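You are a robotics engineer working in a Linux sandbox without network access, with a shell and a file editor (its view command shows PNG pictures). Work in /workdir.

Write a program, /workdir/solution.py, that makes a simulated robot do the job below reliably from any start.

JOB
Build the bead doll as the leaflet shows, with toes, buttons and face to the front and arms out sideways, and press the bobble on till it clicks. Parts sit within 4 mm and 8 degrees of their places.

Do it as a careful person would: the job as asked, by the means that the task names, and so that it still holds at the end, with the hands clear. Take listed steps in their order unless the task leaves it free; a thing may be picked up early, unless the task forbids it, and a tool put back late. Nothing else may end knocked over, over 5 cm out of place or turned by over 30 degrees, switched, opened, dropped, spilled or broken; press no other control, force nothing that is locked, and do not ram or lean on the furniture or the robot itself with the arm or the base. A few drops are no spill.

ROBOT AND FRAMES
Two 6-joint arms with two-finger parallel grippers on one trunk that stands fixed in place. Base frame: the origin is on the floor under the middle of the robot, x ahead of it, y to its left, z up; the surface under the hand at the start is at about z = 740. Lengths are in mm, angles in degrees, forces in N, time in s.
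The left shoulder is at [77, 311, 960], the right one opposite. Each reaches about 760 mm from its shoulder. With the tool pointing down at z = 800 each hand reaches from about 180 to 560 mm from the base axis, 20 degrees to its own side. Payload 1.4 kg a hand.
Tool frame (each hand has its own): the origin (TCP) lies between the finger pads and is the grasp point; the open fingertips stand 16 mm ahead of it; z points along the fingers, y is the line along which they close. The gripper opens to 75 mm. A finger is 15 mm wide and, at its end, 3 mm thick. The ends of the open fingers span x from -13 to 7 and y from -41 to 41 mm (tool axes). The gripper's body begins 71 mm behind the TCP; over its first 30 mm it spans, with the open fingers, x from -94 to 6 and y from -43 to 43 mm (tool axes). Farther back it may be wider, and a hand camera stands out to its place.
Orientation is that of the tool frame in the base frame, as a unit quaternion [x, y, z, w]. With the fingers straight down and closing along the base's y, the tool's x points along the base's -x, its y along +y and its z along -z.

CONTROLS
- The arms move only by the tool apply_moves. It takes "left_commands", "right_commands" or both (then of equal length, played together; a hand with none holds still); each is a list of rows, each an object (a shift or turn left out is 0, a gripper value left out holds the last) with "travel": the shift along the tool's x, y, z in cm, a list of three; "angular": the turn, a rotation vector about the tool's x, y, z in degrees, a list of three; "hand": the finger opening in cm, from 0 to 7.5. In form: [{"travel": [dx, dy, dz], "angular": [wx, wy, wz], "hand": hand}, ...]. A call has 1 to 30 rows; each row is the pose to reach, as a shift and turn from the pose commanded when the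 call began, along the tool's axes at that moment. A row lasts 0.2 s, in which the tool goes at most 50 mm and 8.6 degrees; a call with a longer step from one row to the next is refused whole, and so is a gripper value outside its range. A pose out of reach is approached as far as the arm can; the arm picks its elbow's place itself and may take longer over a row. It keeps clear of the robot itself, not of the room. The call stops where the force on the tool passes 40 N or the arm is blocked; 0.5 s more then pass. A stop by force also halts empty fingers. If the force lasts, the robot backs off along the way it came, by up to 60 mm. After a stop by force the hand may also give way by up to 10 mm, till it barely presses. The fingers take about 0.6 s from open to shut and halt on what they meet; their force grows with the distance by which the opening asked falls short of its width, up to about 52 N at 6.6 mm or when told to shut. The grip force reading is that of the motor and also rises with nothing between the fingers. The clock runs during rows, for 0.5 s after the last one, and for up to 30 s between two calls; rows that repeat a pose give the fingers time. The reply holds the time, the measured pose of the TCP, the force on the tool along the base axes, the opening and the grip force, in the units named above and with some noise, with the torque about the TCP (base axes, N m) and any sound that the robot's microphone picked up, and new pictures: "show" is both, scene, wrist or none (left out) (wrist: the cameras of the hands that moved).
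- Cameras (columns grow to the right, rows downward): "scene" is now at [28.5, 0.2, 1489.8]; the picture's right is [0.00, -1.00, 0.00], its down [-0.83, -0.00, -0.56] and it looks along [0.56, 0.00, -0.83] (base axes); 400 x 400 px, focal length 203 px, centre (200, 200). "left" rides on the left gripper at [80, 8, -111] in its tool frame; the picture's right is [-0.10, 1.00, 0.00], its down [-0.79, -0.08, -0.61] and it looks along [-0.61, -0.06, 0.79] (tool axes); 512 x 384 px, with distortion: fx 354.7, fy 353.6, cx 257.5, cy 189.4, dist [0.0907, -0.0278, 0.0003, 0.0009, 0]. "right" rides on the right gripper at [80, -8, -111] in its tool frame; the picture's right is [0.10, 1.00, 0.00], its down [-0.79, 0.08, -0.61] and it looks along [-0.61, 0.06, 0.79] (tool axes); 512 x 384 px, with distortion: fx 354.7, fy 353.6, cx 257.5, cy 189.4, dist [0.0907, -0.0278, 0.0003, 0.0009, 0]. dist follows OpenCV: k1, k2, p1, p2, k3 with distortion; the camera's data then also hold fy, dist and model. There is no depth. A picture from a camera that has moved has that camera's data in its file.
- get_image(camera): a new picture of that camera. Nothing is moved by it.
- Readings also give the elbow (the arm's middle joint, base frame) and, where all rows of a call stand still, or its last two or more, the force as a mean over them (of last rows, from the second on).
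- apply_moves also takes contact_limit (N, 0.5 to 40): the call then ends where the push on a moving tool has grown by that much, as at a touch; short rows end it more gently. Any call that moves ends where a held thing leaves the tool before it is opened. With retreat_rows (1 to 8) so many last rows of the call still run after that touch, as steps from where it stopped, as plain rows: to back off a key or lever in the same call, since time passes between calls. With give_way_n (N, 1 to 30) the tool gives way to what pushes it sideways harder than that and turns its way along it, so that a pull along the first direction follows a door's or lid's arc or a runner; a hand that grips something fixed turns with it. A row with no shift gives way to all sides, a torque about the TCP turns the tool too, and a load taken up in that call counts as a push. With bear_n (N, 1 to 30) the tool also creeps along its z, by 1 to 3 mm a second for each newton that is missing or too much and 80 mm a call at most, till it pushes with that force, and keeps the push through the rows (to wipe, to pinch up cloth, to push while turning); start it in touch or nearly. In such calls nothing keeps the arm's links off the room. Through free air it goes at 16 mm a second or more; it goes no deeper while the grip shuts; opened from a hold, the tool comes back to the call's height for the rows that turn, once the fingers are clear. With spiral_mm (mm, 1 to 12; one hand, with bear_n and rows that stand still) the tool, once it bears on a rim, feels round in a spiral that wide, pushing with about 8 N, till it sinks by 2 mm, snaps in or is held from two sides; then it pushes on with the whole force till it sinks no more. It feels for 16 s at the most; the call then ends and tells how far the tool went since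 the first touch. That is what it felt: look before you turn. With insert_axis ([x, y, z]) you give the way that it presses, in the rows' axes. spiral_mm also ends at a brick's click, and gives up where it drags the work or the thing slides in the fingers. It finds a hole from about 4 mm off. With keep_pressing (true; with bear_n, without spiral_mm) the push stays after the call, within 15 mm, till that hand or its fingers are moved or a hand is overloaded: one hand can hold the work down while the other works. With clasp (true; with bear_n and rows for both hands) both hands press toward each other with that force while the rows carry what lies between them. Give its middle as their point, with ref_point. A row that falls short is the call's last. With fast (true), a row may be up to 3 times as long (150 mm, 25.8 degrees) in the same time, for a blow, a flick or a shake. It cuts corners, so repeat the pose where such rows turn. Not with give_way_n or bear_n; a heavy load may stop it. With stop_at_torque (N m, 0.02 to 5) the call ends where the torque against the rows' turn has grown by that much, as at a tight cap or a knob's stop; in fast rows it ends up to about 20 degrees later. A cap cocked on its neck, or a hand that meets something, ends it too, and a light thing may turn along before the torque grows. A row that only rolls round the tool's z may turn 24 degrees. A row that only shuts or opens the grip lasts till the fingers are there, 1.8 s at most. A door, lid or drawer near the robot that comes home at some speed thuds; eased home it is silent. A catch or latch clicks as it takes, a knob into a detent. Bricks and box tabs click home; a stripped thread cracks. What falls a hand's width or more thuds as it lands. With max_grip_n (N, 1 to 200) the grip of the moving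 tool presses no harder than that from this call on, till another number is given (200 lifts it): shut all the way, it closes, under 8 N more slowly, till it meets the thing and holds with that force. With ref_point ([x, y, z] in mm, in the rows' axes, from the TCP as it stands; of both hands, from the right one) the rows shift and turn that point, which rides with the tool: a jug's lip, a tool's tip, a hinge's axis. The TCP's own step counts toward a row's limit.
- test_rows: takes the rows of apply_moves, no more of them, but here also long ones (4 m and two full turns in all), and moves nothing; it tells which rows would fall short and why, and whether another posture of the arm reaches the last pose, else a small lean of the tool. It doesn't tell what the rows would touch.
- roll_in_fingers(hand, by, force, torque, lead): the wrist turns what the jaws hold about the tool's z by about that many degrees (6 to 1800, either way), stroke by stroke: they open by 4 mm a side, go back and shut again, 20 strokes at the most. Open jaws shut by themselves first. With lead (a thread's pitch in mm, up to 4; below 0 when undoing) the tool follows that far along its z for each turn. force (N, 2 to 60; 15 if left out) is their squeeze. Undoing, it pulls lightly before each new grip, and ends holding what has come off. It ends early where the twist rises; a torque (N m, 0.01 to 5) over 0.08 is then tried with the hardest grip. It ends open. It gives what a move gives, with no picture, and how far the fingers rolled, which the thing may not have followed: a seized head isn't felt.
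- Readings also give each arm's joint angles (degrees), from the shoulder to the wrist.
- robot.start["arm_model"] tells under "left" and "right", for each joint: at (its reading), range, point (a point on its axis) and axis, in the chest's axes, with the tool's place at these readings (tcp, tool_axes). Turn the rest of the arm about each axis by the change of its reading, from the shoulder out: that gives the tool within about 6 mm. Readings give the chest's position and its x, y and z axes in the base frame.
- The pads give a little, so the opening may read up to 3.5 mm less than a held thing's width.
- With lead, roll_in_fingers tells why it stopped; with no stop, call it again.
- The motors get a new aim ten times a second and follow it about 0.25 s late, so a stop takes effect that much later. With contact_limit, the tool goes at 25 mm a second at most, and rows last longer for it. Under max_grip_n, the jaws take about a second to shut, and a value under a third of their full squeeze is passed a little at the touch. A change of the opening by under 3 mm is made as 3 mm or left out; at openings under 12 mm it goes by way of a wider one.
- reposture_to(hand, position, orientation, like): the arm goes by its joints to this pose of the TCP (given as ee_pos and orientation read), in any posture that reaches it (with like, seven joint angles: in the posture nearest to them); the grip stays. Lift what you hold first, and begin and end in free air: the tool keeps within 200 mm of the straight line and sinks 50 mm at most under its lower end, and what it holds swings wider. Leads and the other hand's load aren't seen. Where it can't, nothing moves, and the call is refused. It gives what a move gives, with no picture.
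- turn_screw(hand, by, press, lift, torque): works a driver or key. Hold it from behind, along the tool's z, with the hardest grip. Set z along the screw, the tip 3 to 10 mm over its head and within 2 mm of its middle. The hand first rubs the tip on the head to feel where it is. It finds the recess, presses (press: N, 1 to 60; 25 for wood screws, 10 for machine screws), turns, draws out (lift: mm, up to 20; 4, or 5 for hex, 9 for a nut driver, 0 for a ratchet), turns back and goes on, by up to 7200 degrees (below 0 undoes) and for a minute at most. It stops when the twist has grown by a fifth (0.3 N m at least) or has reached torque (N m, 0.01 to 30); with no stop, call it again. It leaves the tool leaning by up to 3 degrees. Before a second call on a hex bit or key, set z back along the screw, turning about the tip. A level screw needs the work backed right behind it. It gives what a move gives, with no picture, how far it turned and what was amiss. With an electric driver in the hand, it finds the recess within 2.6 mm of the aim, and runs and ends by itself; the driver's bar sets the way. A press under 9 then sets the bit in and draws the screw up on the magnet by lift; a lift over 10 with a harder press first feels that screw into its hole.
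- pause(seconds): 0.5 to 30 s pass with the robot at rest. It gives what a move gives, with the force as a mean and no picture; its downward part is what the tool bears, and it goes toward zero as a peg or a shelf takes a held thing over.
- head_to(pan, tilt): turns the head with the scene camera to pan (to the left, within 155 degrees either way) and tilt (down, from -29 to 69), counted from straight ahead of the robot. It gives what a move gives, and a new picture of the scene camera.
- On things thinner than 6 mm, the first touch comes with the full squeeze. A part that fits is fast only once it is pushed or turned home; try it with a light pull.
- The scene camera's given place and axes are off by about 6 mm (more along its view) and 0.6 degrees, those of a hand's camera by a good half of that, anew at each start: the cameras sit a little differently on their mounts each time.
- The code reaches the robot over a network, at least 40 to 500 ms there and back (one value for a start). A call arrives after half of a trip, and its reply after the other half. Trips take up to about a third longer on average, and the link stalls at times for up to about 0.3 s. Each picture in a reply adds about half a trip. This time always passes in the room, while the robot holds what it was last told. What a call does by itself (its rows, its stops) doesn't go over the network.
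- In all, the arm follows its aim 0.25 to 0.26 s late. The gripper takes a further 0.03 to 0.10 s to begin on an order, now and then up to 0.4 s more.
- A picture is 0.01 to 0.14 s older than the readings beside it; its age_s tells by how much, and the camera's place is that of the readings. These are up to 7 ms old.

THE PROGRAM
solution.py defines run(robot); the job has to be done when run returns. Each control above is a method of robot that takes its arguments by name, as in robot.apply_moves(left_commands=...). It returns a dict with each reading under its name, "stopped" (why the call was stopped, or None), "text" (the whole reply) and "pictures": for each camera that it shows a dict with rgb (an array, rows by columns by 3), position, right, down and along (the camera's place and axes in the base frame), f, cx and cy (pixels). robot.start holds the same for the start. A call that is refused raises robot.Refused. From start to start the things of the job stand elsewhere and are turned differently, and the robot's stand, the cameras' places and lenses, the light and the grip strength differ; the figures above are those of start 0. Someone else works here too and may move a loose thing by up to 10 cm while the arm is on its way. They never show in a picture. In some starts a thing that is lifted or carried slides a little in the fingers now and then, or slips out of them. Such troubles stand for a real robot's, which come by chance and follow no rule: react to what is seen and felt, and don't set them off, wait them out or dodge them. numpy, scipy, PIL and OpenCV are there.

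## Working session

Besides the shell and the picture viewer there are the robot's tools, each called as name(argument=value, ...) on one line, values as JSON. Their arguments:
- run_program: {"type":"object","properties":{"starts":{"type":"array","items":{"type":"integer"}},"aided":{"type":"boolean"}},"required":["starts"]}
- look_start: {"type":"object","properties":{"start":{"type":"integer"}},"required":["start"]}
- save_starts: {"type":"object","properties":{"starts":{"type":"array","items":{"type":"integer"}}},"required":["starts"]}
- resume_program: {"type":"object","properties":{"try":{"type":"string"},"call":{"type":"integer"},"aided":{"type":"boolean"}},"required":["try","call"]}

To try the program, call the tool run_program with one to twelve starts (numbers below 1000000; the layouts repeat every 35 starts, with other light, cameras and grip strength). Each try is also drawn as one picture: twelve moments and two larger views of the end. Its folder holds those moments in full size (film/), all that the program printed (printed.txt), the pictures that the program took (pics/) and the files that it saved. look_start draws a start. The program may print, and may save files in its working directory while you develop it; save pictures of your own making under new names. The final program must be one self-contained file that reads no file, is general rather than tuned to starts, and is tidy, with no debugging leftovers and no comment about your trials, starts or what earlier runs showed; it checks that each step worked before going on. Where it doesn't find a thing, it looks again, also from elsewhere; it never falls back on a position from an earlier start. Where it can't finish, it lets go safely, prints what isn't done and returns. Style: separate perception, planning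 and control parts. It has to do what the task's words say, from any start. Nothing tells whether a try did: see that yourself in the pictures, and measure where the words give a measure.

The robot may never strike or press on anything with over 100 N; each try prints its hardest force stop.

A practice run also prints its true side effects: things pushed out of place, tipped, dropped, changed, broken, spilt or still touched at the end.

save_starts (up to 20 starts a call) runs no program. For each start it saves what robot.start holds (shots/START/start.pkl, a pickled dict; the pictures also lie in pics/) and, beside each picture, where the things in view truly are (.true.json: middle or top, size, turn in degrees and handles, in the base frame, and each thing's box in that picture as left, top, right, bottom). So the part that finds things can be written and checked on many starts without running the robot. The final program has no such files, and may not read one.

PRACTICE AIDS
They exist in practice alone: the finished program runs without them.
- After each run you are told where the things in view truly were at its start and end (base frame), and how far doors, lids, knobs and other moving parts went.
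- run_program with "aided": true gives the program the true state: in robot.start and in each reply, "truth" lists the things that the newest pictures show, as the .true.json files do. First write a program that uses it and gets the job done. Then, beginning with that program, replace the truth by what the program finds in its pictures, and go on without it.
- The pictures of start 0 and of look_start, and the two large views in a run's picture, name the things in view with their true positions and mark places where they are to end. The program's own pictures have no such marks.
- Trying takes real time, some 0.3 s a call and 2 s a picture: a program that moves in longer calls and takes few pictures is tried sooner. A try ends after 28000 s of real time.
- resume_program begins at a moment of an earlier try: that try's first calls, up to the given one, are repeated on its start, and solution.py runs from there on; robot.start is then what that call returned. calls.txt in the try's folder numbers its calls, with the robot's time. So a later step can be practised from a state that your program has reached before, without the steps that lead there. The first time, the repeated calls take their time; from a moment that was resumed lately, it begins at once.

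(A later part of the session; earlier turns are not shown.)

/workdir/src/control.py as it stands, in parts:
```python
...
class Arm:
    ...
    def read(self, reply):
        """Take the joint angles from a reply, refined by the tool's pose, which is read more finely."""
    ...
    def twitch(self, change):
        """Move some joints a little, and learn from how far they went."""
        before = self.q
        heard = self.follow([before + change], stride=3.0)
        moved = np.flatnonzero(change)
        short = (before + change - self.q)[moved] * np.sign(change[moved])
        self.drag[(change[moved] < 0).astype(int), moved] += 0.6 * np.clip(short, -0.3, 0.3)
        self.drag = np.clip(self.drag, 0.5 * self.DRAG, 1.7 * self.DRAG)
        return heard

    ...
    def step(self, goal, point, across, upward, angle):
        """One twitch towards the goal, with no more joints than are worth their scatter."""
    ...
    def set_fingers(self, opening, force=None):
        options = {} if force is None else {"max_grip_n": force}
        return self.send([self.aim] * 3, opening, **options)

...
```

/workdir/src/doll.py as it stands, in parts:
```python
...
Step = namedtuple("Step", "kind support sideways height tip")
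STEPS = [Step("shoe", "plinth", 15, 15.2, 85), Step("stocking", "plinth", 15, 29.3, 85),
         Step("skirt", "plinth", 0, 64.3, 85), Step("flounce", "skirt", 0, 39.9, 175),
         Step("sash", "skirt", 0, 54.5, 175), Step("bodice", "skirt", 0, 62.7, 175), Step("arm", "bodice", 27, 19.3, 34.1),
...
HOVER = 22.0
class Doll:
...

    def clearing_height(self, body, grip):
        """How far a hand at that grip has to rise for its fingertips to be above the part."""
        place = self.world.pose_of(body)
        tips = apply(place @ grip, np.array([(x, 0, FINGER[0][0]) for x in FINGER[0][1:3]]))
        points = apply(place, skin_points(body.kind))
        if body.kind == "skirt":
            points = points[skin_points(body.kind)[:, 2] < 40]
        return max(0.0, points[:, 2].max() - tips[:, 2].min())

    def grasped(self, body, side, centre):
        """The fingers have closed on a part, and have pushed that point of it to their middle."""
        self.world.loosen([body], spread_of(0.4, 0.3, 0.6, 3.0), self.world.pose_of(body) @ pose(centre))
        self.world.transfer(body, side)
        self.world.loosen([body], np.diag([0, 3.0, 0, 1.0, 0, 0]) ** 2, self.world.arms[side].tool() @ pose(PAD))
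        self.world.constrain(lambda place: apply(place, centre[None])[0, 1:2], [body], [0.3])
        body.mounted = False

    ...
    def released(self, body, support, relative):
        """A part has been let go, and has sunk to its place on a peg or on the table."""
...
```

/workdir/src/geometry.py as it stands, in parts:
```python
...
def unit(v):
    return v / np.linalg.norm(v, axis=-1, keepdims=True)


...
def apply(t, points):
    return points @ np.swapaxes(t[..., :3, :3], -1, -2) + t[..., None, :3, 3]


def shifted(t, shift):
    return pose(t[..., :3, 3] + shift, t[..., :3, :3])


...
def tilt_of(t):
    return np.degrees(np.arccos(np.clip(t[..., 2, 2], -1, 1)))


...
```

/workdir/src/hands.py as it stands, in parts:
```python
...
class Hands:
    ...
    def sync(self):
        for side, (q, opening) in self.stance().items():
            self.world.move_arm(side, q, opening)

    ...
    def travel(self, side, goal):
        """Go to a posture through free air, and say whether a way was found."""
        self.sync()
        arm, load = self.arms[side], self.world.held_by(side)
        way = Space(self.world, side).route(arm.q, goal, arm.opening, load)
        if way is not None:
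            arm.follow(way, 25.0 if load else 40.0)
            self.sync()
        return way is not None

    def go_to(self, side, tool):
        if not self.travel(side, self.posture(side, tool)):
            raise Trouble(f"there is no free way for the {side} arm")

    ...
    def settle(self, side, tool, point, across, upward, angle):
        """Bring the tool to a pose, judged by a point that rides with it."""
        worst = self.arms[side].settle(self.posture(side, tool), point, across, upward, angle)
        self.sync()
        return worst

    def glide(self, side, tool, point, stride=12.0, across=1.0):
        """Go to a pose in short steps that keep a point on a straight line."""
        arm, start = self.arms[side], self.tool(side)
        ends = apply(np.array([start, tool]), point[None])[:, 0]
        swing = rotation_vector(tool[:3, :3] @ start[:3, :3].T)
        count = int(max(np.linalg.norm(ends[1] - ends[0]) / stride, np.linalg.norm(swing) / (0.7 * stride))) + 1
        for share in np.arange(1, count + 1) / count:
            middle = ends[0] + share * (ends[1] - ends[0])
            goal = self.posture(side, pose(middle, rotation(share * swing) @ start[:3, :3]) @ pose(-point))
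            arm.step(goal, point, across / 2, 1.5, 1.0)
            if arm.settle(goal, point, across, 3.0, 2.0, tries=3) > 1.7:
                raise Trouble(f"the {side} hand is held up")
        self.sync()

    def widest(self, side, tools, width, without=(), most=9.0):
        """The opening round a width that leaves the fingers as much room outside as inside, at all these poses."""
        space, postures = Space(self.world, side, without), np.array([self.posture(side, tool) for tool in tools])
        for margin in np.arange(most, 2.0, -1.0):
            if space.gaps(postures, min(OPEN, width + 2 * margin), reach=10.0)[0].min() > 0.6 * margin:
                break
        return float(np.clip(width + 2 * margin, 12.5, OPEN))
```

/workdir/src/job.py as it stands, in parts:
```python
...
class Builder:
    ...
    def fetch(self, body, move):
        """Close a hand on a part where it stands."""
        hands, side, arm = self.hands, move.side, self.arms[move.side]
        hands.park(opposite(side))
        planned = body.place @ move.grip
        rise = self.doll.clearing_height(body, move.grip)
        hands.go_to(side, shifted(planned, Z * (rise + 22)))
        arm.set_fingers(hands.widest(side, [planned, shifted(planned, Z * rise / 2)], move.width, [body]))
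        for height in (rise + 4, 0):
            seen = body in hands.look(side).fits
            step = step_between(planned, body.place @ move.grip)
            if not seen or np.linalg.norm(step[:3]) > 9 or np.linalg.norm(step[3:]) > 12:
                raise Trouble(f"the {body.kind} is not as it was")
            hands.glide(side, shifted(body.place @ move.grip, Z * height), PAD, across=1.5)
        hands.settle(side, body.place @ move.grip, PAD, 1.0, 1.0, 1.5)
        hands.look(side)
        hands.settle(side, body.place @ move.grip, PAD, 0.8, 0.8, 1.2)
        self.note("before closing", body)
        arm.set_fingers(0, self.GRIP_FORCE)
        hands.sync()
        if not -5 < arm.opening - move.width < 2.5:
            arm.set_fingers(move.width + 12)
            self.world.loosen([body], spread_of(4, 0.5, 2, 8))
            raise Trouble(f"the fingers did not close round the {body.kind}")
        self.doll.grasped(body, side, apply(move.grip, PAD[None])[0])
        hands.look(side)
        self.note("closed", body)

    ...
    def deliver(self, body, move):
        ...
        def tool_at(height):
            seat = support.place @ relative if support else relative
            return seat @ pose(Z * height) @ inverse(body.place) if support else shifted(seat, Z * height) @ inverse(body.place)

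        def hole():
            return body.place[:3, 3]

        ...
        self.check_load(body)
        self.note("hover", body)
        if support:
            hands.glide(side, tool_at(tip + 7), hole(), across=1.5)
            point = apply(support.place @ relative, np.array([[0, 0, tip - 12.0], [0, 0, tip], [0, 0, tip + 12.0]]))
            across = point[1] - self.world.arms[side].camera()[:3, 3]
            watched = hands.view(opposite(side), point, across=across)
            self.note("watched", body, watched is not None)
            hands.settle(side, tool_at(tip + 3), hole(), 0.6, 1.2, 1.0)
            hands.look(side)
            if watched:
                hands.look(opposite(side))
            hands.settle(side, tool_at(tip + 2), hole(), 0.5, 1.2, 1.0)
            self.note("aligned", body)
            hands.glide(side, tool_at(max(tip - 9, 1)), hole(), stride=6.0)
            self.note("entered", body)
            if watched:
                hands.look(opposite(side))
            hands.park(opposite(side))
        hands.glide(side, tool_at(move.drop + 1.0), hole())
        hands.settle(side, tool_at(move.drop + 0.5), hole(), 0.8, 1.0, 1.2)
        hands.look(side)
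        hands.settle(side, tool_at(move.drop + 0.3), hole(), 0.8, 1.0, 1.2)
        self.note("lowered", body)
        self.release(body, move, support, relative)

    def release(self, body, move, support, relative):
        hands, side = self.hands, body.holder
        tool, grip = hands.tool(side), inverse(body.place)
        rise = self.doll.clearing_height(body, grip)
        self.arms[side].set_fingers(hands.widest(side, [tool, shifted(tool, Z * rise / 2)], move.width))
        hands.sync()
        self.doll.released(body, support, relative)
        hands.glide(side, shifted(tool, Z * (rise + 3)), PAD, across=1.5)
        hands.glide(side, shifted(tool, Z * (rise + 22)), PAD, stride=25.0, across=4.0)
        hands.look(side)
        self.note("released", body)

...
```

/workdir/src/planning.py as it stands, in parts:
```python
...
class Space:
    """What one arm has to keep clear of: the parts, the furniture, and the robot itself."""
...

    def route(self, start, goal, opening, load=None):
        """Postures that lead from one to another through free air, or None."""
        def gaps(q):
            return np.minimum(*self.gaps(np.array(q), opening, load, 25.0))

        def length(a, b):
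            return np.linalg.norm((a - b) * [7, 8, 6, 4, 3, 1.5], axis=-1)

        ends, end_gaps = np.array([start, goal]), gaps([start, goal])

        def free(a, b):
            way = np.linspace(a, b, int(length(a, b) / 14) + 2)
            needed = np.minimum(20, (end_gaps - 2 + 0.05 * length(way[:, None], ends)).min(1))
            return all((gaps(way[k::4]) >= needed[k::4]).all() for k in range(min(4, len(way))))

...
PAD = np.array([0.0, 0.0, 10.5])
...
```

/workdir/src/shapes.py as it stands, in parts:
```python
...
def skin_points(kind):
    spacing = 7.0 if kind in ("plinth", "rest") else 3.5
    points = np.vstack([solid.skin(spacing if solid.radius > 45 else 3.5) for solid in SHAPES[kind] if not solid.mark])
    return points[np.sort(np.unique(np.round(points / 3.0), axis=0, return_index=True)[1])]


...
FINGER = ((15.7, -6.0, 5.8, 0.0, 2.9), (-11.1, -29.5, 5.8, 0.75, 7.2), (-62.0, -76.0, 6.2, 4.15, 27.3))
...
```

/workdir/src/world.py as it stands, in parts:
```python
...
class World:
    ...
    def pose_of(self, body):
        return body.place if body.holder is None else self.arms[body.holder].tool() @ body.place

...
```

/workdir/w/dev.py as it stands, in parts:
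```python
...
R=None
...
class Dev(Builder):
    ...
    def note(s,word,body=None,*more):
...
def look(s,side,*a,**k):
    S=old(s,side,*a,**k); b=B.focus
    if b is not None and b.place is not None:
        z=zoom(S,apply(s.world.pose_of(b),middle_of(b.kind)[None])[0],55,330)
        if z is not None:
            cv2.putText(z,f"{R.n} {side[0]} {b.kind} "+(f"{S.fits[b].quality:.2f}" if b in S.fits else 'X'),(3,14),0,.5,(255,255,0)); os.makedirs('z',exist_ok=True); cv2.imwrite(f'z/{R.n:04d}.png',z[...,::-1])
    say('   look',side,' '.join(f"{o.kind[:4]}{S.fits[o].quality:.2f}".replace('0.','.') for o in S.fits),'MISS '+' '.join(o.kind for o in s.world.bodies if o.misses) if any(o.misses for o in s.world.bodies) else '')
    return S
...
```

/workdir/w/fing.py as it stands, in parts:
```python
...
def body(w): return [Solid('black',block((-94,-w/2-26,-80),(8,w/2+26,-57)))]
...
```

```bash
cd /workdir/runs/014_start2; cut -c1-260 log.txt | grep -v '^ *File\|^    ' | head -120; tail -8 moves.txt | cut -c1-200
```

```text
[0] cpus 2 2
[32] ===== shoe cpu 20 wall 58 pics 14 mem 471
[32] plan shoe est [324.3  10.6 740.1] y-67.4 t0.0 | true [323.7  11.7 740. ] y-67 t0 | left h-67p30>h-52p30 cost 3.7 drop 0.0 to [403.7 119.5 755.5]
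[35]    look left hat.85 bodi.78 shoe.79 bobb.85 stoc.82 stoc.81 
[40]    look left hat.95 bodi.74 shoe.72 stoc.87 stoc.84 
[45]    look left hat.96 bodi.70 shoe.62 stoc.88 
[45] before closing shoe est [324.4  10.6 740.2] y-67.9 t0.0 | true [323.7  11.7 740. ] y-67 t0
[47]    look left bodi.76 shoe.49 stoc.86 stoc.85 
[47] closed shoe est [324.2  10.2 740.3] y-68.6 t0.3 | true [322.7  11.7 740. ] y-67 t1 | w39.6 inhand [ 4.4  9.6 19.3]
[51]    look left hat.85 bodi.78 shoe.71 bobb.85 stoc.82 stoc.86 
[51] lifted shoe est [325.3  10.5 775.5] y-69.5 t1.6 | true [323.7  11.7 775. ] y-67 t1 | w39.6 inhand [ 4.3  9.5 19.6]
[51] plan shoe est [325.3  10.5 775.5] y-69.5 t1.6 | true [323.7  11.7 775. ] y-67 t1 | w39.6 inhand [ 4.3  9.5 19.6] | left h-68p31>h-50p29 cost 1.8 drop 0.0 to [403.7 119.4 755.5]
[53]    look left hat.92 bodi.82 plin.91 flou.80 shoe.73 bobb.95 stoc.80 rest.84 
[53] hover shoe est [404.9 116.9 849.8] y-52.3 t0.7 | true [403.2 118.2 849. ] y-49 t0 | plinth est [394.4 131.4] y-51.6 true [393.0, 132.0] y-52 t0 | w39.6 inhand [ 4.1  9.4 20. ]
[57]    look right skir.55 wig.69 plin.67 flou.80 sash.80 shoe.87 shoe.90 stoc.87 head.72 rest.66 arm.69 arm.84 
[57] watched shoe est [403.4 120.6 832.3] y-50.8 t1.6 | true [402.2 121.2 831. ] y-49 t2 | w39.6 inhand [ 4.4  9.5 19.5] True
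[65]    look left hat.93 bodi.80 plin.88 flou.78 shoe.71 bobb.94 stoc.85 rest.85 
[66]    look right skir.56 wig.66 plin.69 flou.78 sash.85 shoe.82 shoe.90 stoc.91 head.71 rest.66 arm.69 arm.85 
[77] aligned shoe est [403.9 119.3 827.4] y-51.5 t1.6 | true [402.2 120.2 828. ] y-49 t2 | plinth est [394.4 131.4] y-51.6 true [393.0, 132.0] y-52 t0 | w39.6 inhand [ 4.4  9.5 19.5]
[81] entered shoe est [404.1 119.3 817.2] y-51.4 t2.3 | true [402.2 120.2 828. ] y-49 t2 | w39.6 inhand [ 4.4  9.5 19.5]
[82]    look right skir.60 wig.69 plin.73 flou.80 sash.84 shoe.84 shoe.92 stoc.86 head.75 rest.74 arm.74 arm.81 
[109]    look left bodi.78 plin.87 flou.85 shoe.39 bobb.80 rest.67 
[121] lowered shoe est [403.7 119.7 756.8] y-51.7 t2.8 | true [402.3 120.1 756. ] y-50 t4 | plinth est [394.4 131.4] y-51.6 true [393.0, 132.0] y-52 t0 | w39.6 inhand [ 4.4  9.5 19.4]
[128]    look left bodi.81 plin.89 flou.72 shoe.70 bobb.94 stoc.77 rest.71 
[128] released shoe est [403.3 119.7 756.4] y-50.8 t0.7 | true [402.3 120.1 756. ] y-50 t0 | plinth est [394.4 131.6] y-51.5 true [393.0, 132.0] y-52 t0
[128] plan shoe est [251.5 208.9 739.9] y95.8 t0.0 | true [250.6 209.  740. ] y96 t0 | left h-4p-20>h-152p-20 cost 4.5 drop 0.0 to [385.1 143.3 755.5]
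[131]    look left skir.51 wig.60 shoe.80 head.55 
[135]    look left wig.73 shoe.81 head.60 
[138]    look left wig.82 shoe.75 head.52 
[141] before closing shoe est [251.3 208.6 739.9] y96.4 t0.1 | true [250.6 209.  740. ] y96 t0
[143]    look left wig.82 shoe.62 head.41 
[143] closed shoe est [251.5 209.1 740. ] y96.5 t0.4 | true [250.6 208.8 740. ] y97 t0 | w20.4 inhand [-2.9  0.1 19.2]
[147]    look left skir.53 wig.69 shoe.70 head.60 
[147] lifted shoe est [251.5 209.5 776. ] y96.4 t0.5 | true [250.6 208.8 775. ] y97 t1 | w20.4 inhand [-2.9  0.1 19. ]
[147] plan shoe est [251.5 209.5 776. ] y96.4 t0.5 | true [250.6 208.8 775. ] y97 t1 | w20.4 inhand [-2.9  0.1 19. ] | left h-4p-20>h-152p-20 cost 3.1 drop 0.0 to [385.2 143.4 755.5]
[149]    look left skir.56 wig.58 plin.88 flou.72 shoe.78 shoe.57 bobb.92 stoc.78 stoc.83 head.61 
[149] hover shoe est [383.9 144.6 847.2] y-50.8 t0.5 | true [383.3 144.1 845. ] y-50 t1 | plinth est [394.6 131.9] y-51.6 true [393.0, 132.0] y-52 t0 | w20.4 inhand [-2.6  0.1 18.5]
[153]    look right skir.57 wig.61 plin.86 sash.88 shoe.85 shoe.68 head.67 rest.77 arm.72 arm.92 
[153] watched shoe est [385.5 143.6 830.5] y-50.7 t1.2 | true [384.3 143.1 830. ] y-50 t2 | w20.4 inhand [-3.1  0.  19.3] True
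[166]    look left skir.59 wig.58 plin.88 shoe.81 shoe.55 stoc.77 stoc.83 head.77 
[167]    look right skir.57 wig.62 plin.87 sash.88 shoe.83 shoe.65 head.66 rest.73 arm.75 arm.85 
[179] aligned shoe est [384.8 143.4 828.6] y-51.1 t1.9 | true [383.4 141.  826. ] y-51 t3 | plinth est [394.7 132. ] y-51.6 true [393.0, 132.0] y-52 t0 | w20.4 inhand [-3.   0.  19.3]
[185] entered shoe est [385.7 144.1 817.8] y-50.7 t2.4 | true [383.4 141.  826. ] y-51 t3 | w20.4 inhand [-3.   0.  19.3]
[186]    look right skir.63 wig.55 plin.88 sash.79 shoe.83 shoe.63 head.65 rest.73 arm.76 arm.83 
[208]    look left plin.87 shoe.62 shoe.35 
[220] lowered shoe est [385.2 143.2 756.8] y-50.9 t2.0 | true [384.3 143.1 756. ] y-50 t2 | plinth est [394.7 132. ] y-51.7 true [393.0, 132.0] y-52 t0 | w20.4 inhand [-3.1  0.  19.4]
[226]    look left skir.69 wig.41 plin.88 shoe.42 shoe.80 stoc.80 
[226] released shoe est [385.1 143.6 756.7] y-49.2 t0.5 | true [384.3 143.1 756. ] y-50 t0 | plinth est [394.8 132. ] y-51.5 true [393.0, 132.0] y-52 t0
[226] ===== stocking cpu 34 wall 290 pics 38 mem 471
[226] plan stocking est [405.7  17.5 740.1] y0.0 t0.0 | true [404.  18. 740.] y-176 t0 | left h-10p30>h-52p30 cost 1.2 drop 0.0 to [404.1 120.2 769.5]
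[229]    look left hat.91 plin.91 flou.80 bobb.93 stoc.81 rest.73 arm.80 
[232]    look left hat.89 plin.84 flou.76 bobb.91 stoc.81 rest.68 arm.81 
[237]    look left hat.92 plin.82 flou.78 bobb.89 stoc.82 rest.69 arm.90 
[244] before closing stocking est [405.7  17.5 740.2] y0.0 t0.0 | true [404.  18. 740.] y-176 t0
[246]    look left hat.91 plin.80 flou.80 bobb.89 stoc.82 rest.65 arm.85 
[246] closed stocking est [404.9  17.6 739.8] y0.4 t0.7 | true [402.  18. 740.] y-166 t1 | w16.6 inhand [13.3 -0.3 31.6]
[250]    look left hat.89 plin.91 flou.82 bobb.92 stoc.83 rest.69 arm.85 
[250] lifted stocking est [406.1  18.9 775.4] y0.5 t1.3 | true [404.  19. 775.] y-165 t1 | w16.6 inhand [13.8 -0.2 31. ]
[250] plan stocking est [406.1  18.9 775.4] y0.5 t1.3 | true [404.  19. 775.] y-165 t1 | w16.6 inhand [13.8 -0.2 31. ] | left h-9p30>h-51p29 cost 0.7 drop 0.0 to [404.1 120.  769.5]
[252]    look left hat.92 bodi.82 plin.93 flou.80 bobb.95 stoc.80 rest.79 arm.86 arm.87 
[252] hover stocking est [403.1 119.4 848.6] y-41.2 t0.6 | true [401. 120. 848.] y153 t1 | plinth est [394.8 131.8] y-51.6 true [393.0, 132.0] y-52 t0 | w16.6 inhand [13.9 -0.2 30.7]
[258]    look right skir.66 plin.82 flou.74 sash.82 shoe.85 shoe.83 ruff.78 stoc.88 rest.62 arm.82 arm.84 
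[258] watched stocking est [403.9 120.3 835.1] y-42.0 t0.6 | true [403. 121. 834.] y152 t1 | w16.6 inhand [14.1 -0.2 30.4] True
[270]    look left hat.90 bodi.82 plin.88 flou.79 shoe.46 bobb.96 stoc.74 rest.72 arm.88 
[271]    look right skir.69 plin.82 flou.77 sash.87 shoe.73 shoe.85 ruff.83 stoc.90 rest.71 arm.81 arm.80 
[282] aligned stocking est [404.5 119.6 827.7] y-41.6 t1.3 | true [403. 120. 828.] y152 t1 | plinth est [394.8 131.7] y-51.4 true [393.0, 132.0] y-52 t0 | w16.6 inhand [14.  -0.2 30.4]
[287] entered stocking est [404.5 119.4 817.3] y-41.5 t2.2 | true [403. 120. 828.] y152 t1 | w16.6 inhand [14.  -0.2 30.4]
[288]    look right skir.68 plin.83 flou.73 sash.86 shoe.72 shoe.84 ruff.80 stoc.88 rest.70 arm.79 arm.81 
[297] Traceback (most recent call last):
control.Trouble: the left hand is held up

[297] END cpu 47 wall 392 pics 48
290 apply_moves left 6 {} [404.5, 115.5, 842.9] [-1.3, 0.0, 0.7] 16.6 30.4 None {"left joints allow a turn about the tool's z of": [90.0, -140.0]}
291 apply_moves left 6 {} [403.2, 115.8, 832.1] [0.5, -0.1, -0.1] 16.6 31.2 None {"left joints allow a turn about the tool's z of": [100.0, -140.0]}
292 apply_moves left 7 {} [403.4, 115.7, 822.7] [-1.0, 0.3, 0.6] 16.6 30.6 None {"left joints allow a turn about the tool's z of": [100.0, -140.0]}
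293 apply_moves left 3 {} [403.2, 115.3, 822.2] [-0.9, -0.2, 0.1] 16.6 30.4 None {"left joints allow a turn about the tool's z of": [100.0, -140.0]}
294 apply_moves left 7 {} [403.1, 115.2, 816.2] [-2.6, 1.4, 3.8] 16.6 30.7 None {"left joints allow a turn about the tool's z of": [100.0, -140.0]}
295 apply_moves left 5 {} [403.2, 115.5, 815.2] [-3.8, 1.5, 3.4] 16.6 30.3 None {"left joints allow a turn about the tool's z of": [90.0, -140.0]}
296 apply_moves left 5 {} [403.4, 115.5, 814.6] [-2.5, 0.8, 3.4] 16.6 30.4 None {"left joints allow a turn about the tool's z of": [90.0, -140.0]}
297 apply_moves left 5 {} [403.3, 115.2, 814.2] [-4.7, 1.9, 3.1] 16.6 30.9 None {"left joints allow a turn about the tool's z of": [90.0, -140.0]}
```

```bash
cd /workdir; cat > w/zs.py <<'E'
import sys,glob,cv2,numpy as np
run,a,b=sys.argv[1],int(sys.argv[2]),int(sys.argv[3]); n=int(sys.argv[4]) if len(sys.argv)>4 else 4
ims=[cv2.imread(f) for f in sorted(glob.glob(f'/workdir/runs/{run}/z/*.png')) if a<=int(f[-8:-4])<=b]
while len(ims)%n: ims.append(ims[0]*0)
cv2.imwrite('/workdir/w/a.png',np.vstack([np.hstack(ims[i:i+n]) for i in range(0,len(ims),n)]))
E
python w/zs.py 014_start2 149 300 5; python -c "
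import cv2; im=cv2.imread('/workdir/runs/014_start2/film.png'); cv2.imwrite('/workdir/w/b.png',im[600:,660:])"
```

```text
(no output)
```

View /workdir/w/a.png

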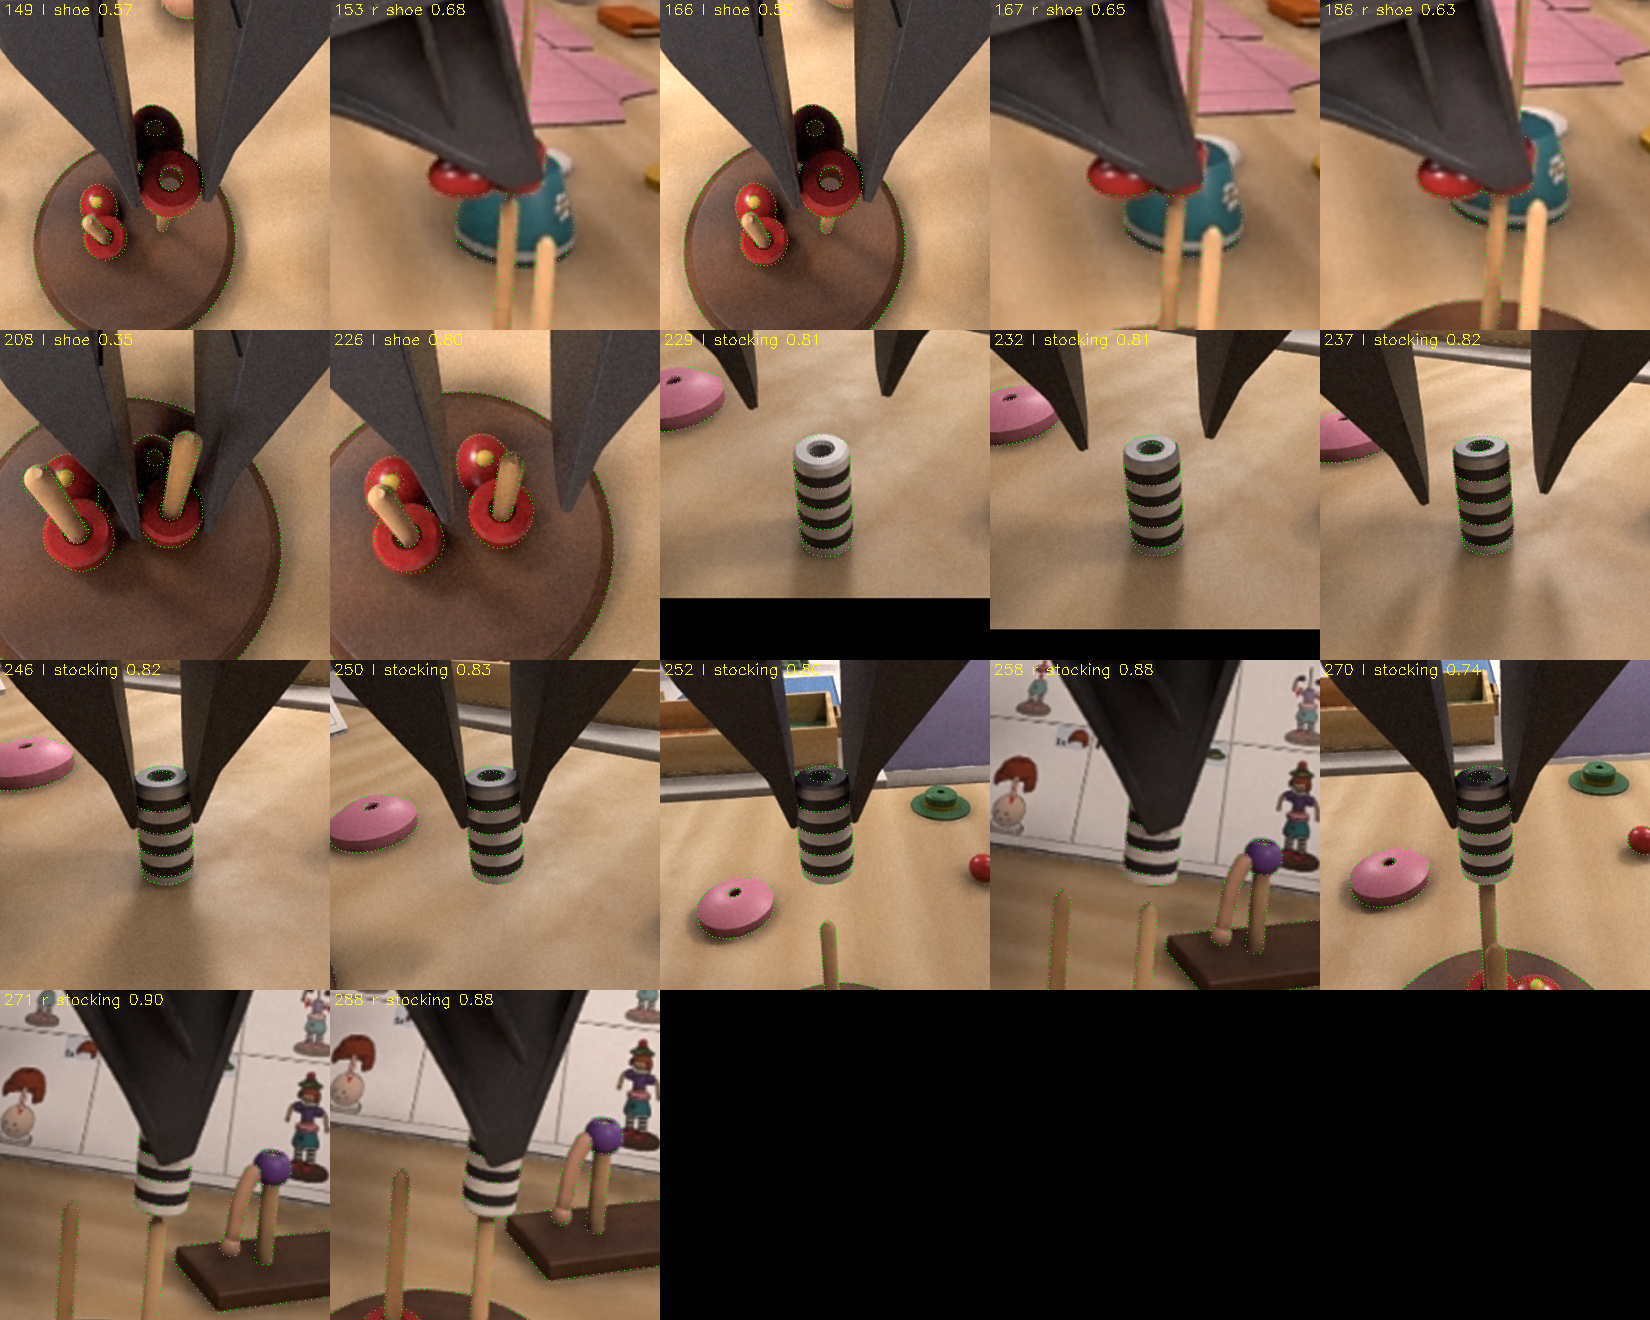

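View /workdir/w/b.png

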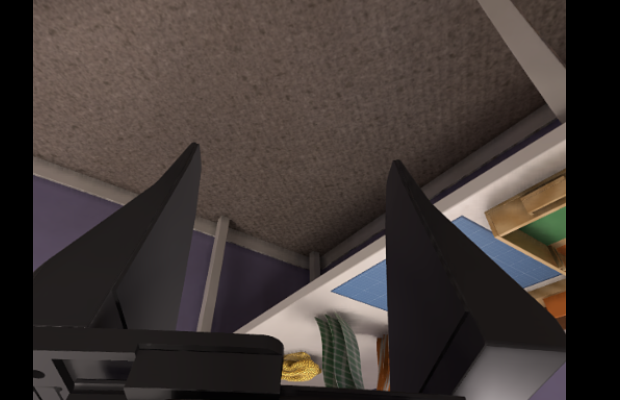

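```bash
cd /workdir; cat >> w/dev.py <<'E'
import control
oldt=control.Arm.twitch
TW=open('twitch.txt','w',buffering=1) if 'runs' in os.getcwd() else None
def twitch(s,change,*a,**k):
    q=s.q.copy(); d=s.drag.copy(); r=oldt(s,change,*a,**k)
    if TW: print(R.n,SIDES.index(s.side),*np.r_[q,change,s.q-q,d.ravel()].round(3),file=TW)
    return r
control.Arm.twitch=twitch
E
python - <<'E'
s=open('/workdir/src/job.py').read()
s=s.replace('''        hands.glide(side, tool_at(move.drop + 1.0), hole())
        hands.settle(side, tool_at(move.drop + 0.5), hole(), 0.8, 1.0, 1.2)
        hands.look(side)
        hands.settle(side, tool_at(move.drop + 0.3), hole(), 0.8, 1.0, 1.2)
''','''        try:
            hands.glide(side, tool_at(move.drop + 2.0), hole())
            hands.look(side)
            hands.settle(side, tool_at(move.drop + 1.0), hole(), 1.0, 1.5, 1.2)
        except Trouble:
            self.note("held up", body)
''')
s=s.replace("hole(), 0.6, 1.2, 1.0)","hole(), 1.0, 1.5, 1.2)").replace("hole(), 0.5, 1.2, 1.0)","hole(), 0.7, 1.5, 1.0)")
open('/workdir/src/job.py','w').write(s)
s=open('/workdir/src/hands.py').read()
s=s.replace("arm.step(goal, point, across / 2, 1.5, 1.0)","arm.step(goal, point, across / 2, 2.0, across / 2)").replace("across, 3.0, 2.0, tries=3) > 1.7","across, 3.0, 1.2 * across, tries=3) > 1.7")
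open('/workdir/src/hands.py','w').write(s)
E
ls runs/014_start2/*.pkl; cat > solution.py <<'E'
import sys; sys.path.insert(0,'/workdir/w')
import dev
def run(robot): dev.run(robot,dict(stop='arm',state='/workdir/runs/014_start2/state_226_stocking.pkl'))
E
```

```text
runs/014_start2/state_226_stocking.pkl
runs/014_start2/state_32_shoe.pkl
```

resume_program(try="014_start2", call=226, aided=true)

```text
start 2: the program ran to its end; ended at 589 s after 112 calls; force stops 0; side effects: none; picture: runs/015_start2/film.png
truly, at the start (base frame, mm): doll plinth middle [393.0, 132.0, 783.0], turned -52.0 degrees; doll shoe middle [260.0, 210.0, 747.0], turned 96.0 degrees; striped doll stocking middle [404.0, 18.0, 758.0], turned -176.0 degrees; doll shoe middle [315.0, 8.0, 747.0], turned -67.0 degrees; striped doll stocking middle [285.0, -63.0, 758.0], turned 108.0 degrees; doll skirt middle [349.0, 289.0, 827.0], turned 76.0 degrees; doll flounce middle [516.0, 67.0, 747.0], turned -88.0 degrees; doll sash middle [411.0, 394.0, 744.0], turned 23.0 degrees; doll bodice middle [323.0, -121.0, 758.0], turned -153.0 degrees; doll arm middle [591.0, 154.0, 780.0], turned -20.0 degrees; doll arm middle [528.0, 177.0, 780.0], turned 160.0 degrees; doll ruff middle [336.0, 382.0, 744.0], turned -133.0 degrees; doll head middle [238.0, 98.0, 756.0], turned 25.0 degrees; doll wig middle [185.0, 253.0, 757.0], turned 79.0 degrees; doll hat middle [451.0, -134.0, 748.0], turned -143.0 degrees; hat bobble middle [388.0, -47.0, 749.0], turned 148.0 degrees
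truly, at the end (base frame, mm): doll plinth middle [394.0, 132.0, 783.0], turned -52.0 degrees; doll shoe middle [377.0, 137.0, 763.0], turned -50.0 degrees; striped doll stocking middle [402.0, 120.0, 789.0], turned 144.0 degrees; doll shoe middle [396.0, 113.0, 763.0], turned -47.0 degrees; striped doll stocking middle [384.0, 144.0, 789.0], turned 116.0 degrees; doll skirt middle [349.0, 289.0, 827.0], turned 76.0 degrees; doll flounce middle [516.0, 67.0, 747.0], turned -88.0 degrees; doll sash middle [411.0, 394.0, 744.0], turned 23.0 degrees; doll bodice middle [323.0, -121.0, 758.0], turned -153.0 degrees; doll arm middle [591.0, 154.0, 780.0], turned -20.0 degrees; doll arm middle [528.0, 177.0, 780.0], turned 160.0 degrees; doll ruff middle [336.0, 382.0, 744.0], turned -133.0 degrees; doll head middle [238.0, 98.0, 756.0], turned 25.0 degrees; doll wig middle [185.0, 253.0, 757.0], turned 79.0 degrees; doll hat middle [451.0, -134.0, 748.0], turned -143.0 degrees; hat bobble middle [388.0, -47.0, 749.0], turned 148.0 degrees
 line 31, in fetch
    hands.go_to(side, shifted(planned, Z * (rise + 22)))
    ~~~~~~~~~~~^^^^^^^^^^^^^^^^^^^^^^^^^^^^^^^^^^^^^^^^^
  File "/workdir/src/hands.py", line 75, in go_to
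    raise Trouble(f"there is no free way for the {side} arm")
control.Trouble: there is no free way for the left arm
```

```bash
cd /workdir/runs/015_start2; grep -v 'look\|^ ' log.txt | cut -c1-200; python - <<'E'
import numpy as np
np.set_printoptions(precision=2,suppress=True,linewidth=200)
d=np.loadtxt('twitch.txt')
for r in d[:46]: print(int(r[0]),r[8:14],r[14:20]-r[8:14])
print(d[-1,20:])
E
```

```text
[226] ===== shoe cpu 1 wall 0 pics 0 mem 90
[226] ===== stocking cpu 1 wall 0 pics 0 mem 90
[226] plan stocking est [405.7  17.5 740.1] y0.0 t0.0 | true [404.  18. 740.] y-176 t0 | left h-10p30>h-52p30 cost 1.2 drop 0.0 to [404.1 120.2 769.5]
[240] before closing stocking est [405.7  17.5 740.2] y0.0 t0.0 | true [404.  18. 740.] y-176 t0
[242] closed stocking est [405.7  17.6 740.3] y0.2 t0.1 | true [404.  18. 740.] y-176 t0 | w17.2 inhand [12.   0.  31.2]
[247] lifted stocking est [405.7  17.9 775. ] y0.1 t1.4 | true [404.  18. 774.] y-176 t1 | w17.2 inhand [12.1  0.  30.9]
[247] plan stocking est [405.7  17.9 775. ] y0.1 t1.4 | true [404.  18. 774.] y-176 t1 | w17.2 inhand [12.1  0.  30.9] | left h-10p31>h-51p30 cost 0.7 drop 0.0 to [404.1 120.  769.5]
[249] hover stocking est [406.  120.2 850.2] y-40.7 t0.3 | true [405. 120. 849.] y143 t0 | plinth est [394.8 131.8] y-51.5 true [393.0, 132.0] y-52 t0 | w17.2 inhand [12.1  0.  30.7]
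[253] watched stocking est [404.1 119.9 833.2] y-41.5 t0.2 | true [403. 120. 833.] y142 t0 | w17.2 inhand [12.   0.  30.9] True
[257] aligned stocking est [404.3 119.4 828.6] y-41.5 t0.5 | true [403. 120. 828.] y142 t1 | plinth est [394.8 131.7] y-51.3 true [393.0, 132.0] y-52 t0 | w17.2 inhand [12.1  0.  30.8]
[262] entered stocking est [403.7 120.2 816.4] y-41.6 t0.5 | true [403. 120. 828.] y142 t1 | w17.2 inhand [12.1  0.  30.8]
[283] lowered stocking est [403.8 120.6 771.6] y-41.4 t1.6 | true [403. 120. 772.] y143 t2 | plinth est [394.8 131.7] y-51.2 true [393.0, 132.0] y-52 t0 | w17.2 inhand [12.1  0.  30.8]
[289] released stocking est [404.  119.3 770.6] y-40.7 t0.3 | true [402. 120. 771.] y144 t0 | plinth est [395.  131.3] y-50.9 true [394.0, 132.0] y-52 t0
[289] plan stocking est [285.8 -63.3 739.9] y0.0 t0.0 | true [285. -63. 740.] y108 t0 | left h-60p20>h-51p20 cost 1.2 drop 0.0 to [385.5 142.9 769.5]
[304] before closing stocking est [285.8 -63.4 740. ] y0.0 t0.0 | true [285. -63. 740.] y108 t0
[306] closed stocking est [286.5 -63.3 740.1] y0.3 t0.1 | true [285. -62. 740.] y107 t0 | w17.2 inhand [ 8.2 -0.  32.7]
[310] lifted stocking est [287.7 -61.7 774.1] y0.5 t1.3 | true [286. -60. 774.] y108 t1 | w17.2 inhand [ 8.1 -0.  32.8]
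[310] plan stocking est [287.7 -61.7 774.1] y0.5 t1.3 | true [286. -60. 774.] y108 t1 | w17.2 inhand [ 8.1 -0.  32.8] | left h-59p21>h-51p20 cost 0.7 drop 0.0 to [385.5 142.9 769.5]
[312] hover stocking est [387.6 141.3 849.8] y9.6 t0.6 | true [386. 142. 850.] y116 t1 | plinth est [395.  131.3] y-50.9 true [394.0, 132.0] y-52 t0 | w17.2 inhand [ 8.1 -0.  32.8]
[317] watched stocking est [385.3 143.9 832.2] y9.2 t0.5 | true [384. 144. 832.] y116 t0 | w17.2 inhand [ 8.2 -0.  32.3] True
[323] aligned stocking est [385.5 142.9 827.7] y9.1 t0.1 | true [383. 144. 827.] y116 t0 | plinth est [394.9 131.5] y-50.9 true [394.0, 132.0] y-52 t0 | w17.2 inhand [ 8.3  0.  32.2]
[325] entered stocking est [385.6 143.2 817.9] y9.1 t0.9 | true [383. 144. 827.] y116 t0 | w17.2 inhand [ 8.3  0.  32.2]
[332] lowered stocking est [385.1 143.4 771.5] y9.5 t0.4 | true [384. 144. 771.] y116 t1 | plinth est [394.9 131.5] y-51.0 true [394.0, 132.0] y-52 t0 | w17.2 inhand [ 8.4  0.  32.1]
[338] released stocking est [385.3 142.9 770.7] y9.2 t0.1 | true [384. 144. 771.] y116 t0 | plinth est [394.8 131.4] y-51.2 true [394.0, 132.0] y-52 t0
[338] ===== skirt cpu 26 wall 167 pics 24 mem 150
[338] plan skirt est [350.7 288.6 740.3] y-104.3 t0.0 | true [349. 289. 740.] y76 t0 | left h-64p30>h-11p30 cost 1.2 drop 0.0 to [394.8 131.3 804.4]
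[338] Traceback (most recent call last):
control.Trouble: there is no free way for the left arm

[338] END cpu 33 wall 174 pics 24
230 [ 0.    1.31  0.   -1.12  0.42  0.27] [ 0.06 -0.04  0.03 -0.05  0.2   0.32]
231 [-0.33  1.31  0.   -1.13 -0.45 -0.19] [ 0.03  0.08  0.04 -0.11 -0.56  0.01]
232 [0.   0.   0.   0.   0.65 0.  ] [ 0.02 -0.01 -0.02 -0.01 -0.25 -0.01]
234 [ 0.    1.67  0.   -1.21  0.    0.  ] [ 0.03 -0.17  0.06  0.08 -0.02  0.02]
235 [ 0.    1.04  2.16 -4.36  0.   -0.25] [ 0.05 -0.05  0.14  0.26  0.03  0.15]
236 [ 0.    0.    0.   -0.43  0.17  0.  ] [ 0.03 -0.03  0.02  0.26  0.12  0.09]
237 [ 0.    0.    0.   -0.24  0.    0.  ] [-0.1   0.02 -0.02 -0.19 -0.   -0.  ]
238 [ 0.    0.    0.    0.18 -0.33 -0.19] [-0.   -0.02  0.02  0.06 -0.37 -0.01]
239 [0.  0.  0.  0.  0.4 0.2] [-0.01  0.   -0.   -0.02  0.2   0.3 ]
243 [ 0.   -1.84  0.    1.45  0.   -0.12] [-0.01  0.41 -0.01  0.34 -0.    0.01]
244 [ 0.   -0.41  0.   -0.33  0.    0.  ] [-0.05  0.29 -0.02 -0.17  0.03  0.  ]
245 [ 0.   -2.1   0.    1.58  0.    0.  ] [ 0.03  0.08 -0.07 -0.16 -0.03  0.01]
246 [ 0.   -1.86  0.    1.54  0.   -0.16] [-0.08  0.    0.01 -0.05  0.    0.07]
250 [ 0.    1.44  0.   -0.43 -0.3  -0.46] [-0.07  0.24  0.03 -0.11 -0.38 -0.23]
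251 [ 0.    0.    2.32 -3.15  0.    0.  ] [ 0.04  0.03 -0.38  0.57  0.09  0.01]
254 [ 0.    0.86  0.   -0.43  0.    0.  ] [-0.03  0.25 -0.    0.23 -0.09 -0.02]
255 [ 0.   -0.25  0.   -0.23  0.    0.  ] [ 0.03 -0.02 -0.03 -0.06  0.09  0.02]
258 [ 0.    0.6   0.   -0.29  0.    0.  ] [ 0.02  0.15  0.02 -0.43 -0.    0.  ]
259 [ 0.    0.    0.    0.34  0.   -0.16] [-0.03  0.02 -0.01  0.04  0.01 -0.06]
260 [0.   0.   0.   0.   0.   0.11] [ 0.02  0.   -0.   -0.   -0.02 -0.1 ]
261 [ 0.    0.56  0.   -0.3   0.    0.  ] [ 0.05 -0.08  0.03 -0.06 -0.    0.01]
262 [ 0.    0.    1.8  -2.6   0.25  0.31] [-0.04 -0.03 -0.27  0.56 -0.13 -0.22]
265 [ 0.    1.82  0.   -1.07  0.    0.  ] [ 0.1  -0.21  0.08 -0.07  0.   -0.01]
266 [ 0.    1.13  2.43 -4.35  0.19  0.2 ] [-0.02  0.06  0.01  0.02 -0.    0.01]
267 [ 0.    1.86  0.   -1.31  0.    0.  ] [-0.12  0.28 -0.01 -0.02 -0.18  0.  ]
268 [ 0.    1.7   0.   -1.36 -0.14  0.  ] [-0.02 -0.06  0.03  0.19 -0.08  0.01]
269 [ 0.    0.    0.   -0.15  0.   -0.14] [ 0.05 -0.03  0.01  0.14  0.04  0.12]
270 [ 0.    0.    0.    0.    0.   -0.38] [-0.   -0.01  0.01  0.01 -0.01  0.01]
271 [ 0.    0.    0.   -0.15  0.    0.13] [-0.05 -0.01  0.    0.16 -0.02 -0.13]
273 [ 0.    0.47  0.   -0.58  0.    0.26] [ 0.04 -0.28 -0.03  0.46  0.02  0.12]
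274 [ 0.    0.29  0.   -0.42  0.   -0.22] [-0.   -0.16  0.    0.31  0.    0.21]
275 [ 0.    0.    0.   -0.17  0.   -0.22] [ 0.03 -0.03  0.01  0.19 -0.02 -0.06]
276 [ 0.    0.    0.   -0.19  0.21  0.33] [-0.04  0.01 -0.01  0.18 -0.18 -0.04]
277 [ 0.    0.    0.    0.    0.   -0.39] [-0.06 -0.01  0.02  0.02 -0.12 -0.01]
278 [ 0.43  0.    0.   -0.22  0.96  0.59] [-0.1  -0.03 -0.    0.23 -0.54  0.09]
279 [ 0.    0.    0.   -0.2   0.38  0.  ] [-0.08  0.01 -0.01  0.2  -0.39 -0.01]
280 [ 0.    0.    0.   -0.17  0.2  -0.17] [ 0.05 -0.01 -0.03  0.25 -0.12  0.09]
281 [ 0.    0.    0.   -0.2   0.25  0.  ] [-0.08 -0.01 -0.01  0.21 -0.26 -0.01]
282 [ 0.    0.    0.   -0.16  0.   -0.29] [-0.05 -0.    0.01  0.15 -0.07  0.19]
283 [ 0.    0.    0.   -0.16  0.   -0.15] [-0.09  0.04  0.03  0.07 -0.01  0.06]
285 [ 0.   -1.94  0.    1.28  0.    0.  ] [ 0.08 -0.25 -0.07 -0.06  0.02  0.01]
286 [ 0.   -1.65  0.    1.34  0.34  0.24] [-0.07  0.02 -0.03  0.05  0.65  0.05]
287 [ 0.    0.    0.    0.   -0.82 -0.16] [-0.07  0.04 -0.02 -0.02  0.1  -0.35]
288 [ 0.   -1.74 -3.56  6.56 -0.25  0.2 ] [-0.03 -0.14 -0.03 -0.23 -0.23  0.1 ]
293 [ 0.    1.45  0.   -1.11 -0.3   0.33] [ 0.1  -0.13  0.11 -0.79 -0.02  0.18]
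294 [ 0.    0.    0.    0.73  0.27 -0.14] [ 0.04  0.03 -0.04  0.13  0.53 -0.27]
[0.77 1.25 1.08 0.65 0.85 0.83 0.43 1.41 1.33 1.36 0.53 0.54]
```

```bash
cd /workdir; python - <<'E'
s=open('/workdir/src/doll.py').read()
a=s.index("    def clearing_height"); b=s.index("    def grasped")
s=s[:a]+'''    def way_out(self, body, grip):
        """The direction in which open fingers leave a part, and after how far they are clear of it."""
        place = self.world.pose_of(body)
        tool = place @ grip
        if body.kind == "skirt" and tilt_of(place) < 25:
            return unit(np.cross(Z, tool[:3, 1])), 25.0
        tips = apply(tool, np.array([(x, 0, FINGER[0][0]) for x in FINGER[0][1:3]]))
        return Z, max(0.0, apply(place, skin_points(body.kind))[:, 2].max() - tips[:, 2].min())

'''+s[b:]
s=s.replace('''Step("shoe", "plinth", 15, 15.2, 85), Step("stocking", "plinth", 15, 29.3, 85),
         Step("skirt", "plinth", 0, 64.3, 85)''','''Step("shoe", "plinth", 15, 16.0, 85), Step("stocking", "plinth", 15, 30.6, 85),
         Step("skirt", "plinth", 0, 66.0, 85)''')
open('/workdir/src/doll.py','w').write(s)
s=open('/workdir/src/job.py').read()
s=s.replace('''        rise = self.doll.clearing_height(body, move.grip)
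        hands.go_to(side, shifted(planned, Z * (rise + 22)))
        arm.set_fingers(hands.widest(side, [planned, shifted(planned, Z * rise / 2)], move.width, [body]))
        for height in (rise + 4, 0):''','''        out, clear = self.doll.way_out(body, move.grip)
        hands.go_to(side, shifted(planned, out * (clear + HOVER)))
        arm.set_fingers(hands.widest(side, [planned, shifted(planned, out * clear / 2)], move.width, [body]))
        for distance in (clear + 4, 0):''').replace("shifted(body.place @ move.grip, Z * height), PAD","shifted(body.place @ move.grip, out * distance), PAD")
s=s.replace('''        rise = self.doll.clearing_height(body, grip)
        self.arms[side].set_fingers(hands.widest(side, [tool, shifted(tool, Z * rise / 2)], move.width))
        hands.sync()
        self.doll.released(body, support, relative)
        hands.glide(side, shifted(tool, Z * (rise + 3)), PAD, across=1.5)
        hands.glide(side, shifted(tool, Z * (rise + 22)), PAD, stride=25.0, across=4.0)
''','''        out, clear = self.doll.way_out(body, grip)
        self.arms[side].set_fingers(hands.widest(side, [tool, shifted(tool, out * clear / 2)], move.width))
        hands.sync()
        self.doll.released(body, support, relative)
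        hands.glide(side, shifted(tool, out * (clear + 3)), PAD, across=1.5)
        hands.glide(side, shifted(tool, out * (clear + HOVER)), PAD, stride=25.0, across=3.0)
        self.arms[side].set_fingers(hands.widest(side, [hands.tool(side)], self.arms[side].opening, most=25.0))
''')
open('/workdir/src/job.py','w').write(s)
s=open('/workdir/src/control.py').read()
s=s.replace("+= 0.6 * np.clip(short, -0.3, 0.3)","+= 0.25 * np.clip(short, -0.3, 0.3)").replace("0.5 * self.DRAG, 1.7 * self.DRAG","0.7 * self.DRAG, 1.4 * self.DRAG")
open('/workdir/src/control.py','w').write(s)
s=open('/workdir/src/planning.py').read()
s=s.replace('''    def route(self, start, goal, opening, load=None):
        """Postures that lead from one to another through free air, or None."""''','''    def route(self, start, goal, opening, load=None, narrow=0.0):
        """Postures that lead from one to another through free air, or None. The clearance has to grow with the
        distance from both ends, once that is more than narrow."""''').replace("end_gaps - 2 + 0.05 * length(way[:, None], ends)","end_gaps - 2 + 0.05 * np.maximum(length(way[:, None], ends) - narrow, 0)")
open('/workdir/src/planning.py','w').write(s)
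s=open('/workdir/src/hands.py').read()
s=s.replace('''        way = Space(self.world, side).route(arm.q, goal, arm.opening, load)
''','''        space = Space(self.world, side)
        way = space.route(arm.q, goal, arm.opening, load) or space.route(arm.q, goal, arm.opening, load, 200.0)
''')
open('/workdir/src/hands.py','w').write(s)
E
cat > solution.py <<'E'
import sys; sys.path.insert(0,'/workdir/w')
import dev
def run(robot): dev.run(robot,dict(stop='arm',state='/workdir/runs/015_start2/state_338_skirt.pkl'))
E
tail -2 runs/015_start2/calls.txt
```

```text
337 587.6 s apply_moves
338 588.5 s apply_moves
```

resume_program(try="015_start2", call=338, aided=true)

```text
start 2: the program ran to its end; ended at 589 s after 0 calls; force stops 0; side effects: none; picture: runs/016_start2/film.png
truly, at the start (base frame, mm): doll plinth middle [393.0, 132.0, 783.0], turned -52.0 degrees; doll shoe middle [260.0, 210.0, 747.0], turned 96.0 degrees; striped doll stocking middle [404.0, 18.0, 758.0], turned -176.0 degrees; doll shoe middle [315.0, 8.0, 747.0], turned -67.0 degrees; striped doll stocking middle [285.0, -63.0, 758.0], turned 108.0 degrees; doll skirt middle [349.0, 289.0, 827.0], turned 76.0 degrees; doll flounce middle [516.0, 67.0, 747.0], turned -88.0 degrees; doll sash middle [411.0, 394.0, 744.0], turned 23.0 degrees; doll bodice middle [323.0, -121.0, 758.0], turned -153.0 degrees; doll arm middle [591.0, 154.0, 780.0], turned -20.0 degrees; doll arm middle [528.0, 177.0, 780.0], turned 160.0 degrees; doll ruff middle [336.0, 382.0, 744.0], turned -133.0 degrees; doll head middle [238.0, 98.0, 756.0], turned 25.0 degrees; doll wig middle [185.0, 253.0, 757.0], turned 79.0 degrees; doll hat middle [451.0, -134.0, 748.0], turned -143.0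 degrees; hat bobble middle [388.0, -47.0, 749.0], turned 148.0 degrees
truly, at the end (base frame, mm): doll plinth middle [394.0, 132.0, 783.0], turned -52.0 degrees; doll shoe middle [377.0, 137.0, 763.0], turned -50.0 degrees; striped doll stocking middle [402.0, 120.0, 789.0], turned 144.0 degrees; doll shoe middle [396.0, 113.0, 763.0], turned -47.0 degrees; striped doll stocking middle [384.0, 144.0, 789.0], turned 116.0 degrees; doll skirt middle [349.0, 289.0, 827.0], turned 76.0 degrees; doll flounce middle [516.0, 67.0, 747.0], turned -88.0 degrees; doll sash middle [411.0, 394.0, 744.0], turned 23.0 degrees; doll bodice middle [323.0, -121.0, 758.0], turned -153.0 degrees; doll arm middle [591.0, 154.0, 780.0], turned -20.0 degrees; doll arm middle [528.0, 177.0, 780.0], turned 160.0 degrees; doll ruff middle [336.0, 382.0, 744.0], turned -133.0 degrees; doll head middle [238.0, 98.0, 756.0], turned 25.0 degrees; doll wig middle [185.0, 253.0, 757.0], turned 79.0 degrees; doll hat middle [451.0, -134.0, 748.0], turned -143.0 degrees; hat bobble middle [388.0, -47.0, 749.0], turned 148.0 degrees
truly, parts that move: pink kit box right lid wing turns from 90 (shut) to 0 (open) degrees: 0 at the start, 0 to 0 on the way, 0 at the end; pink kit box lid turns from 90 (shut) to 0 (open) degrees: 0 at the start, 0 to 0 on the way, 0 at the end
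 fetch
    hands.go_to(side, shifted(planned, out * (clear + HOVER)))
    ~~~~~~~~~~~^^^^^^^^^^^^^^^^^^^^^^^^^^^^^^^^^^^^^^^^^^^^^^^
  File "/workdir/src/hands.py", line 76, in go_to
    raise Trouble(f"there is no free way for the {side} arm")
control.Trouble: there is no free way for the left arm
```

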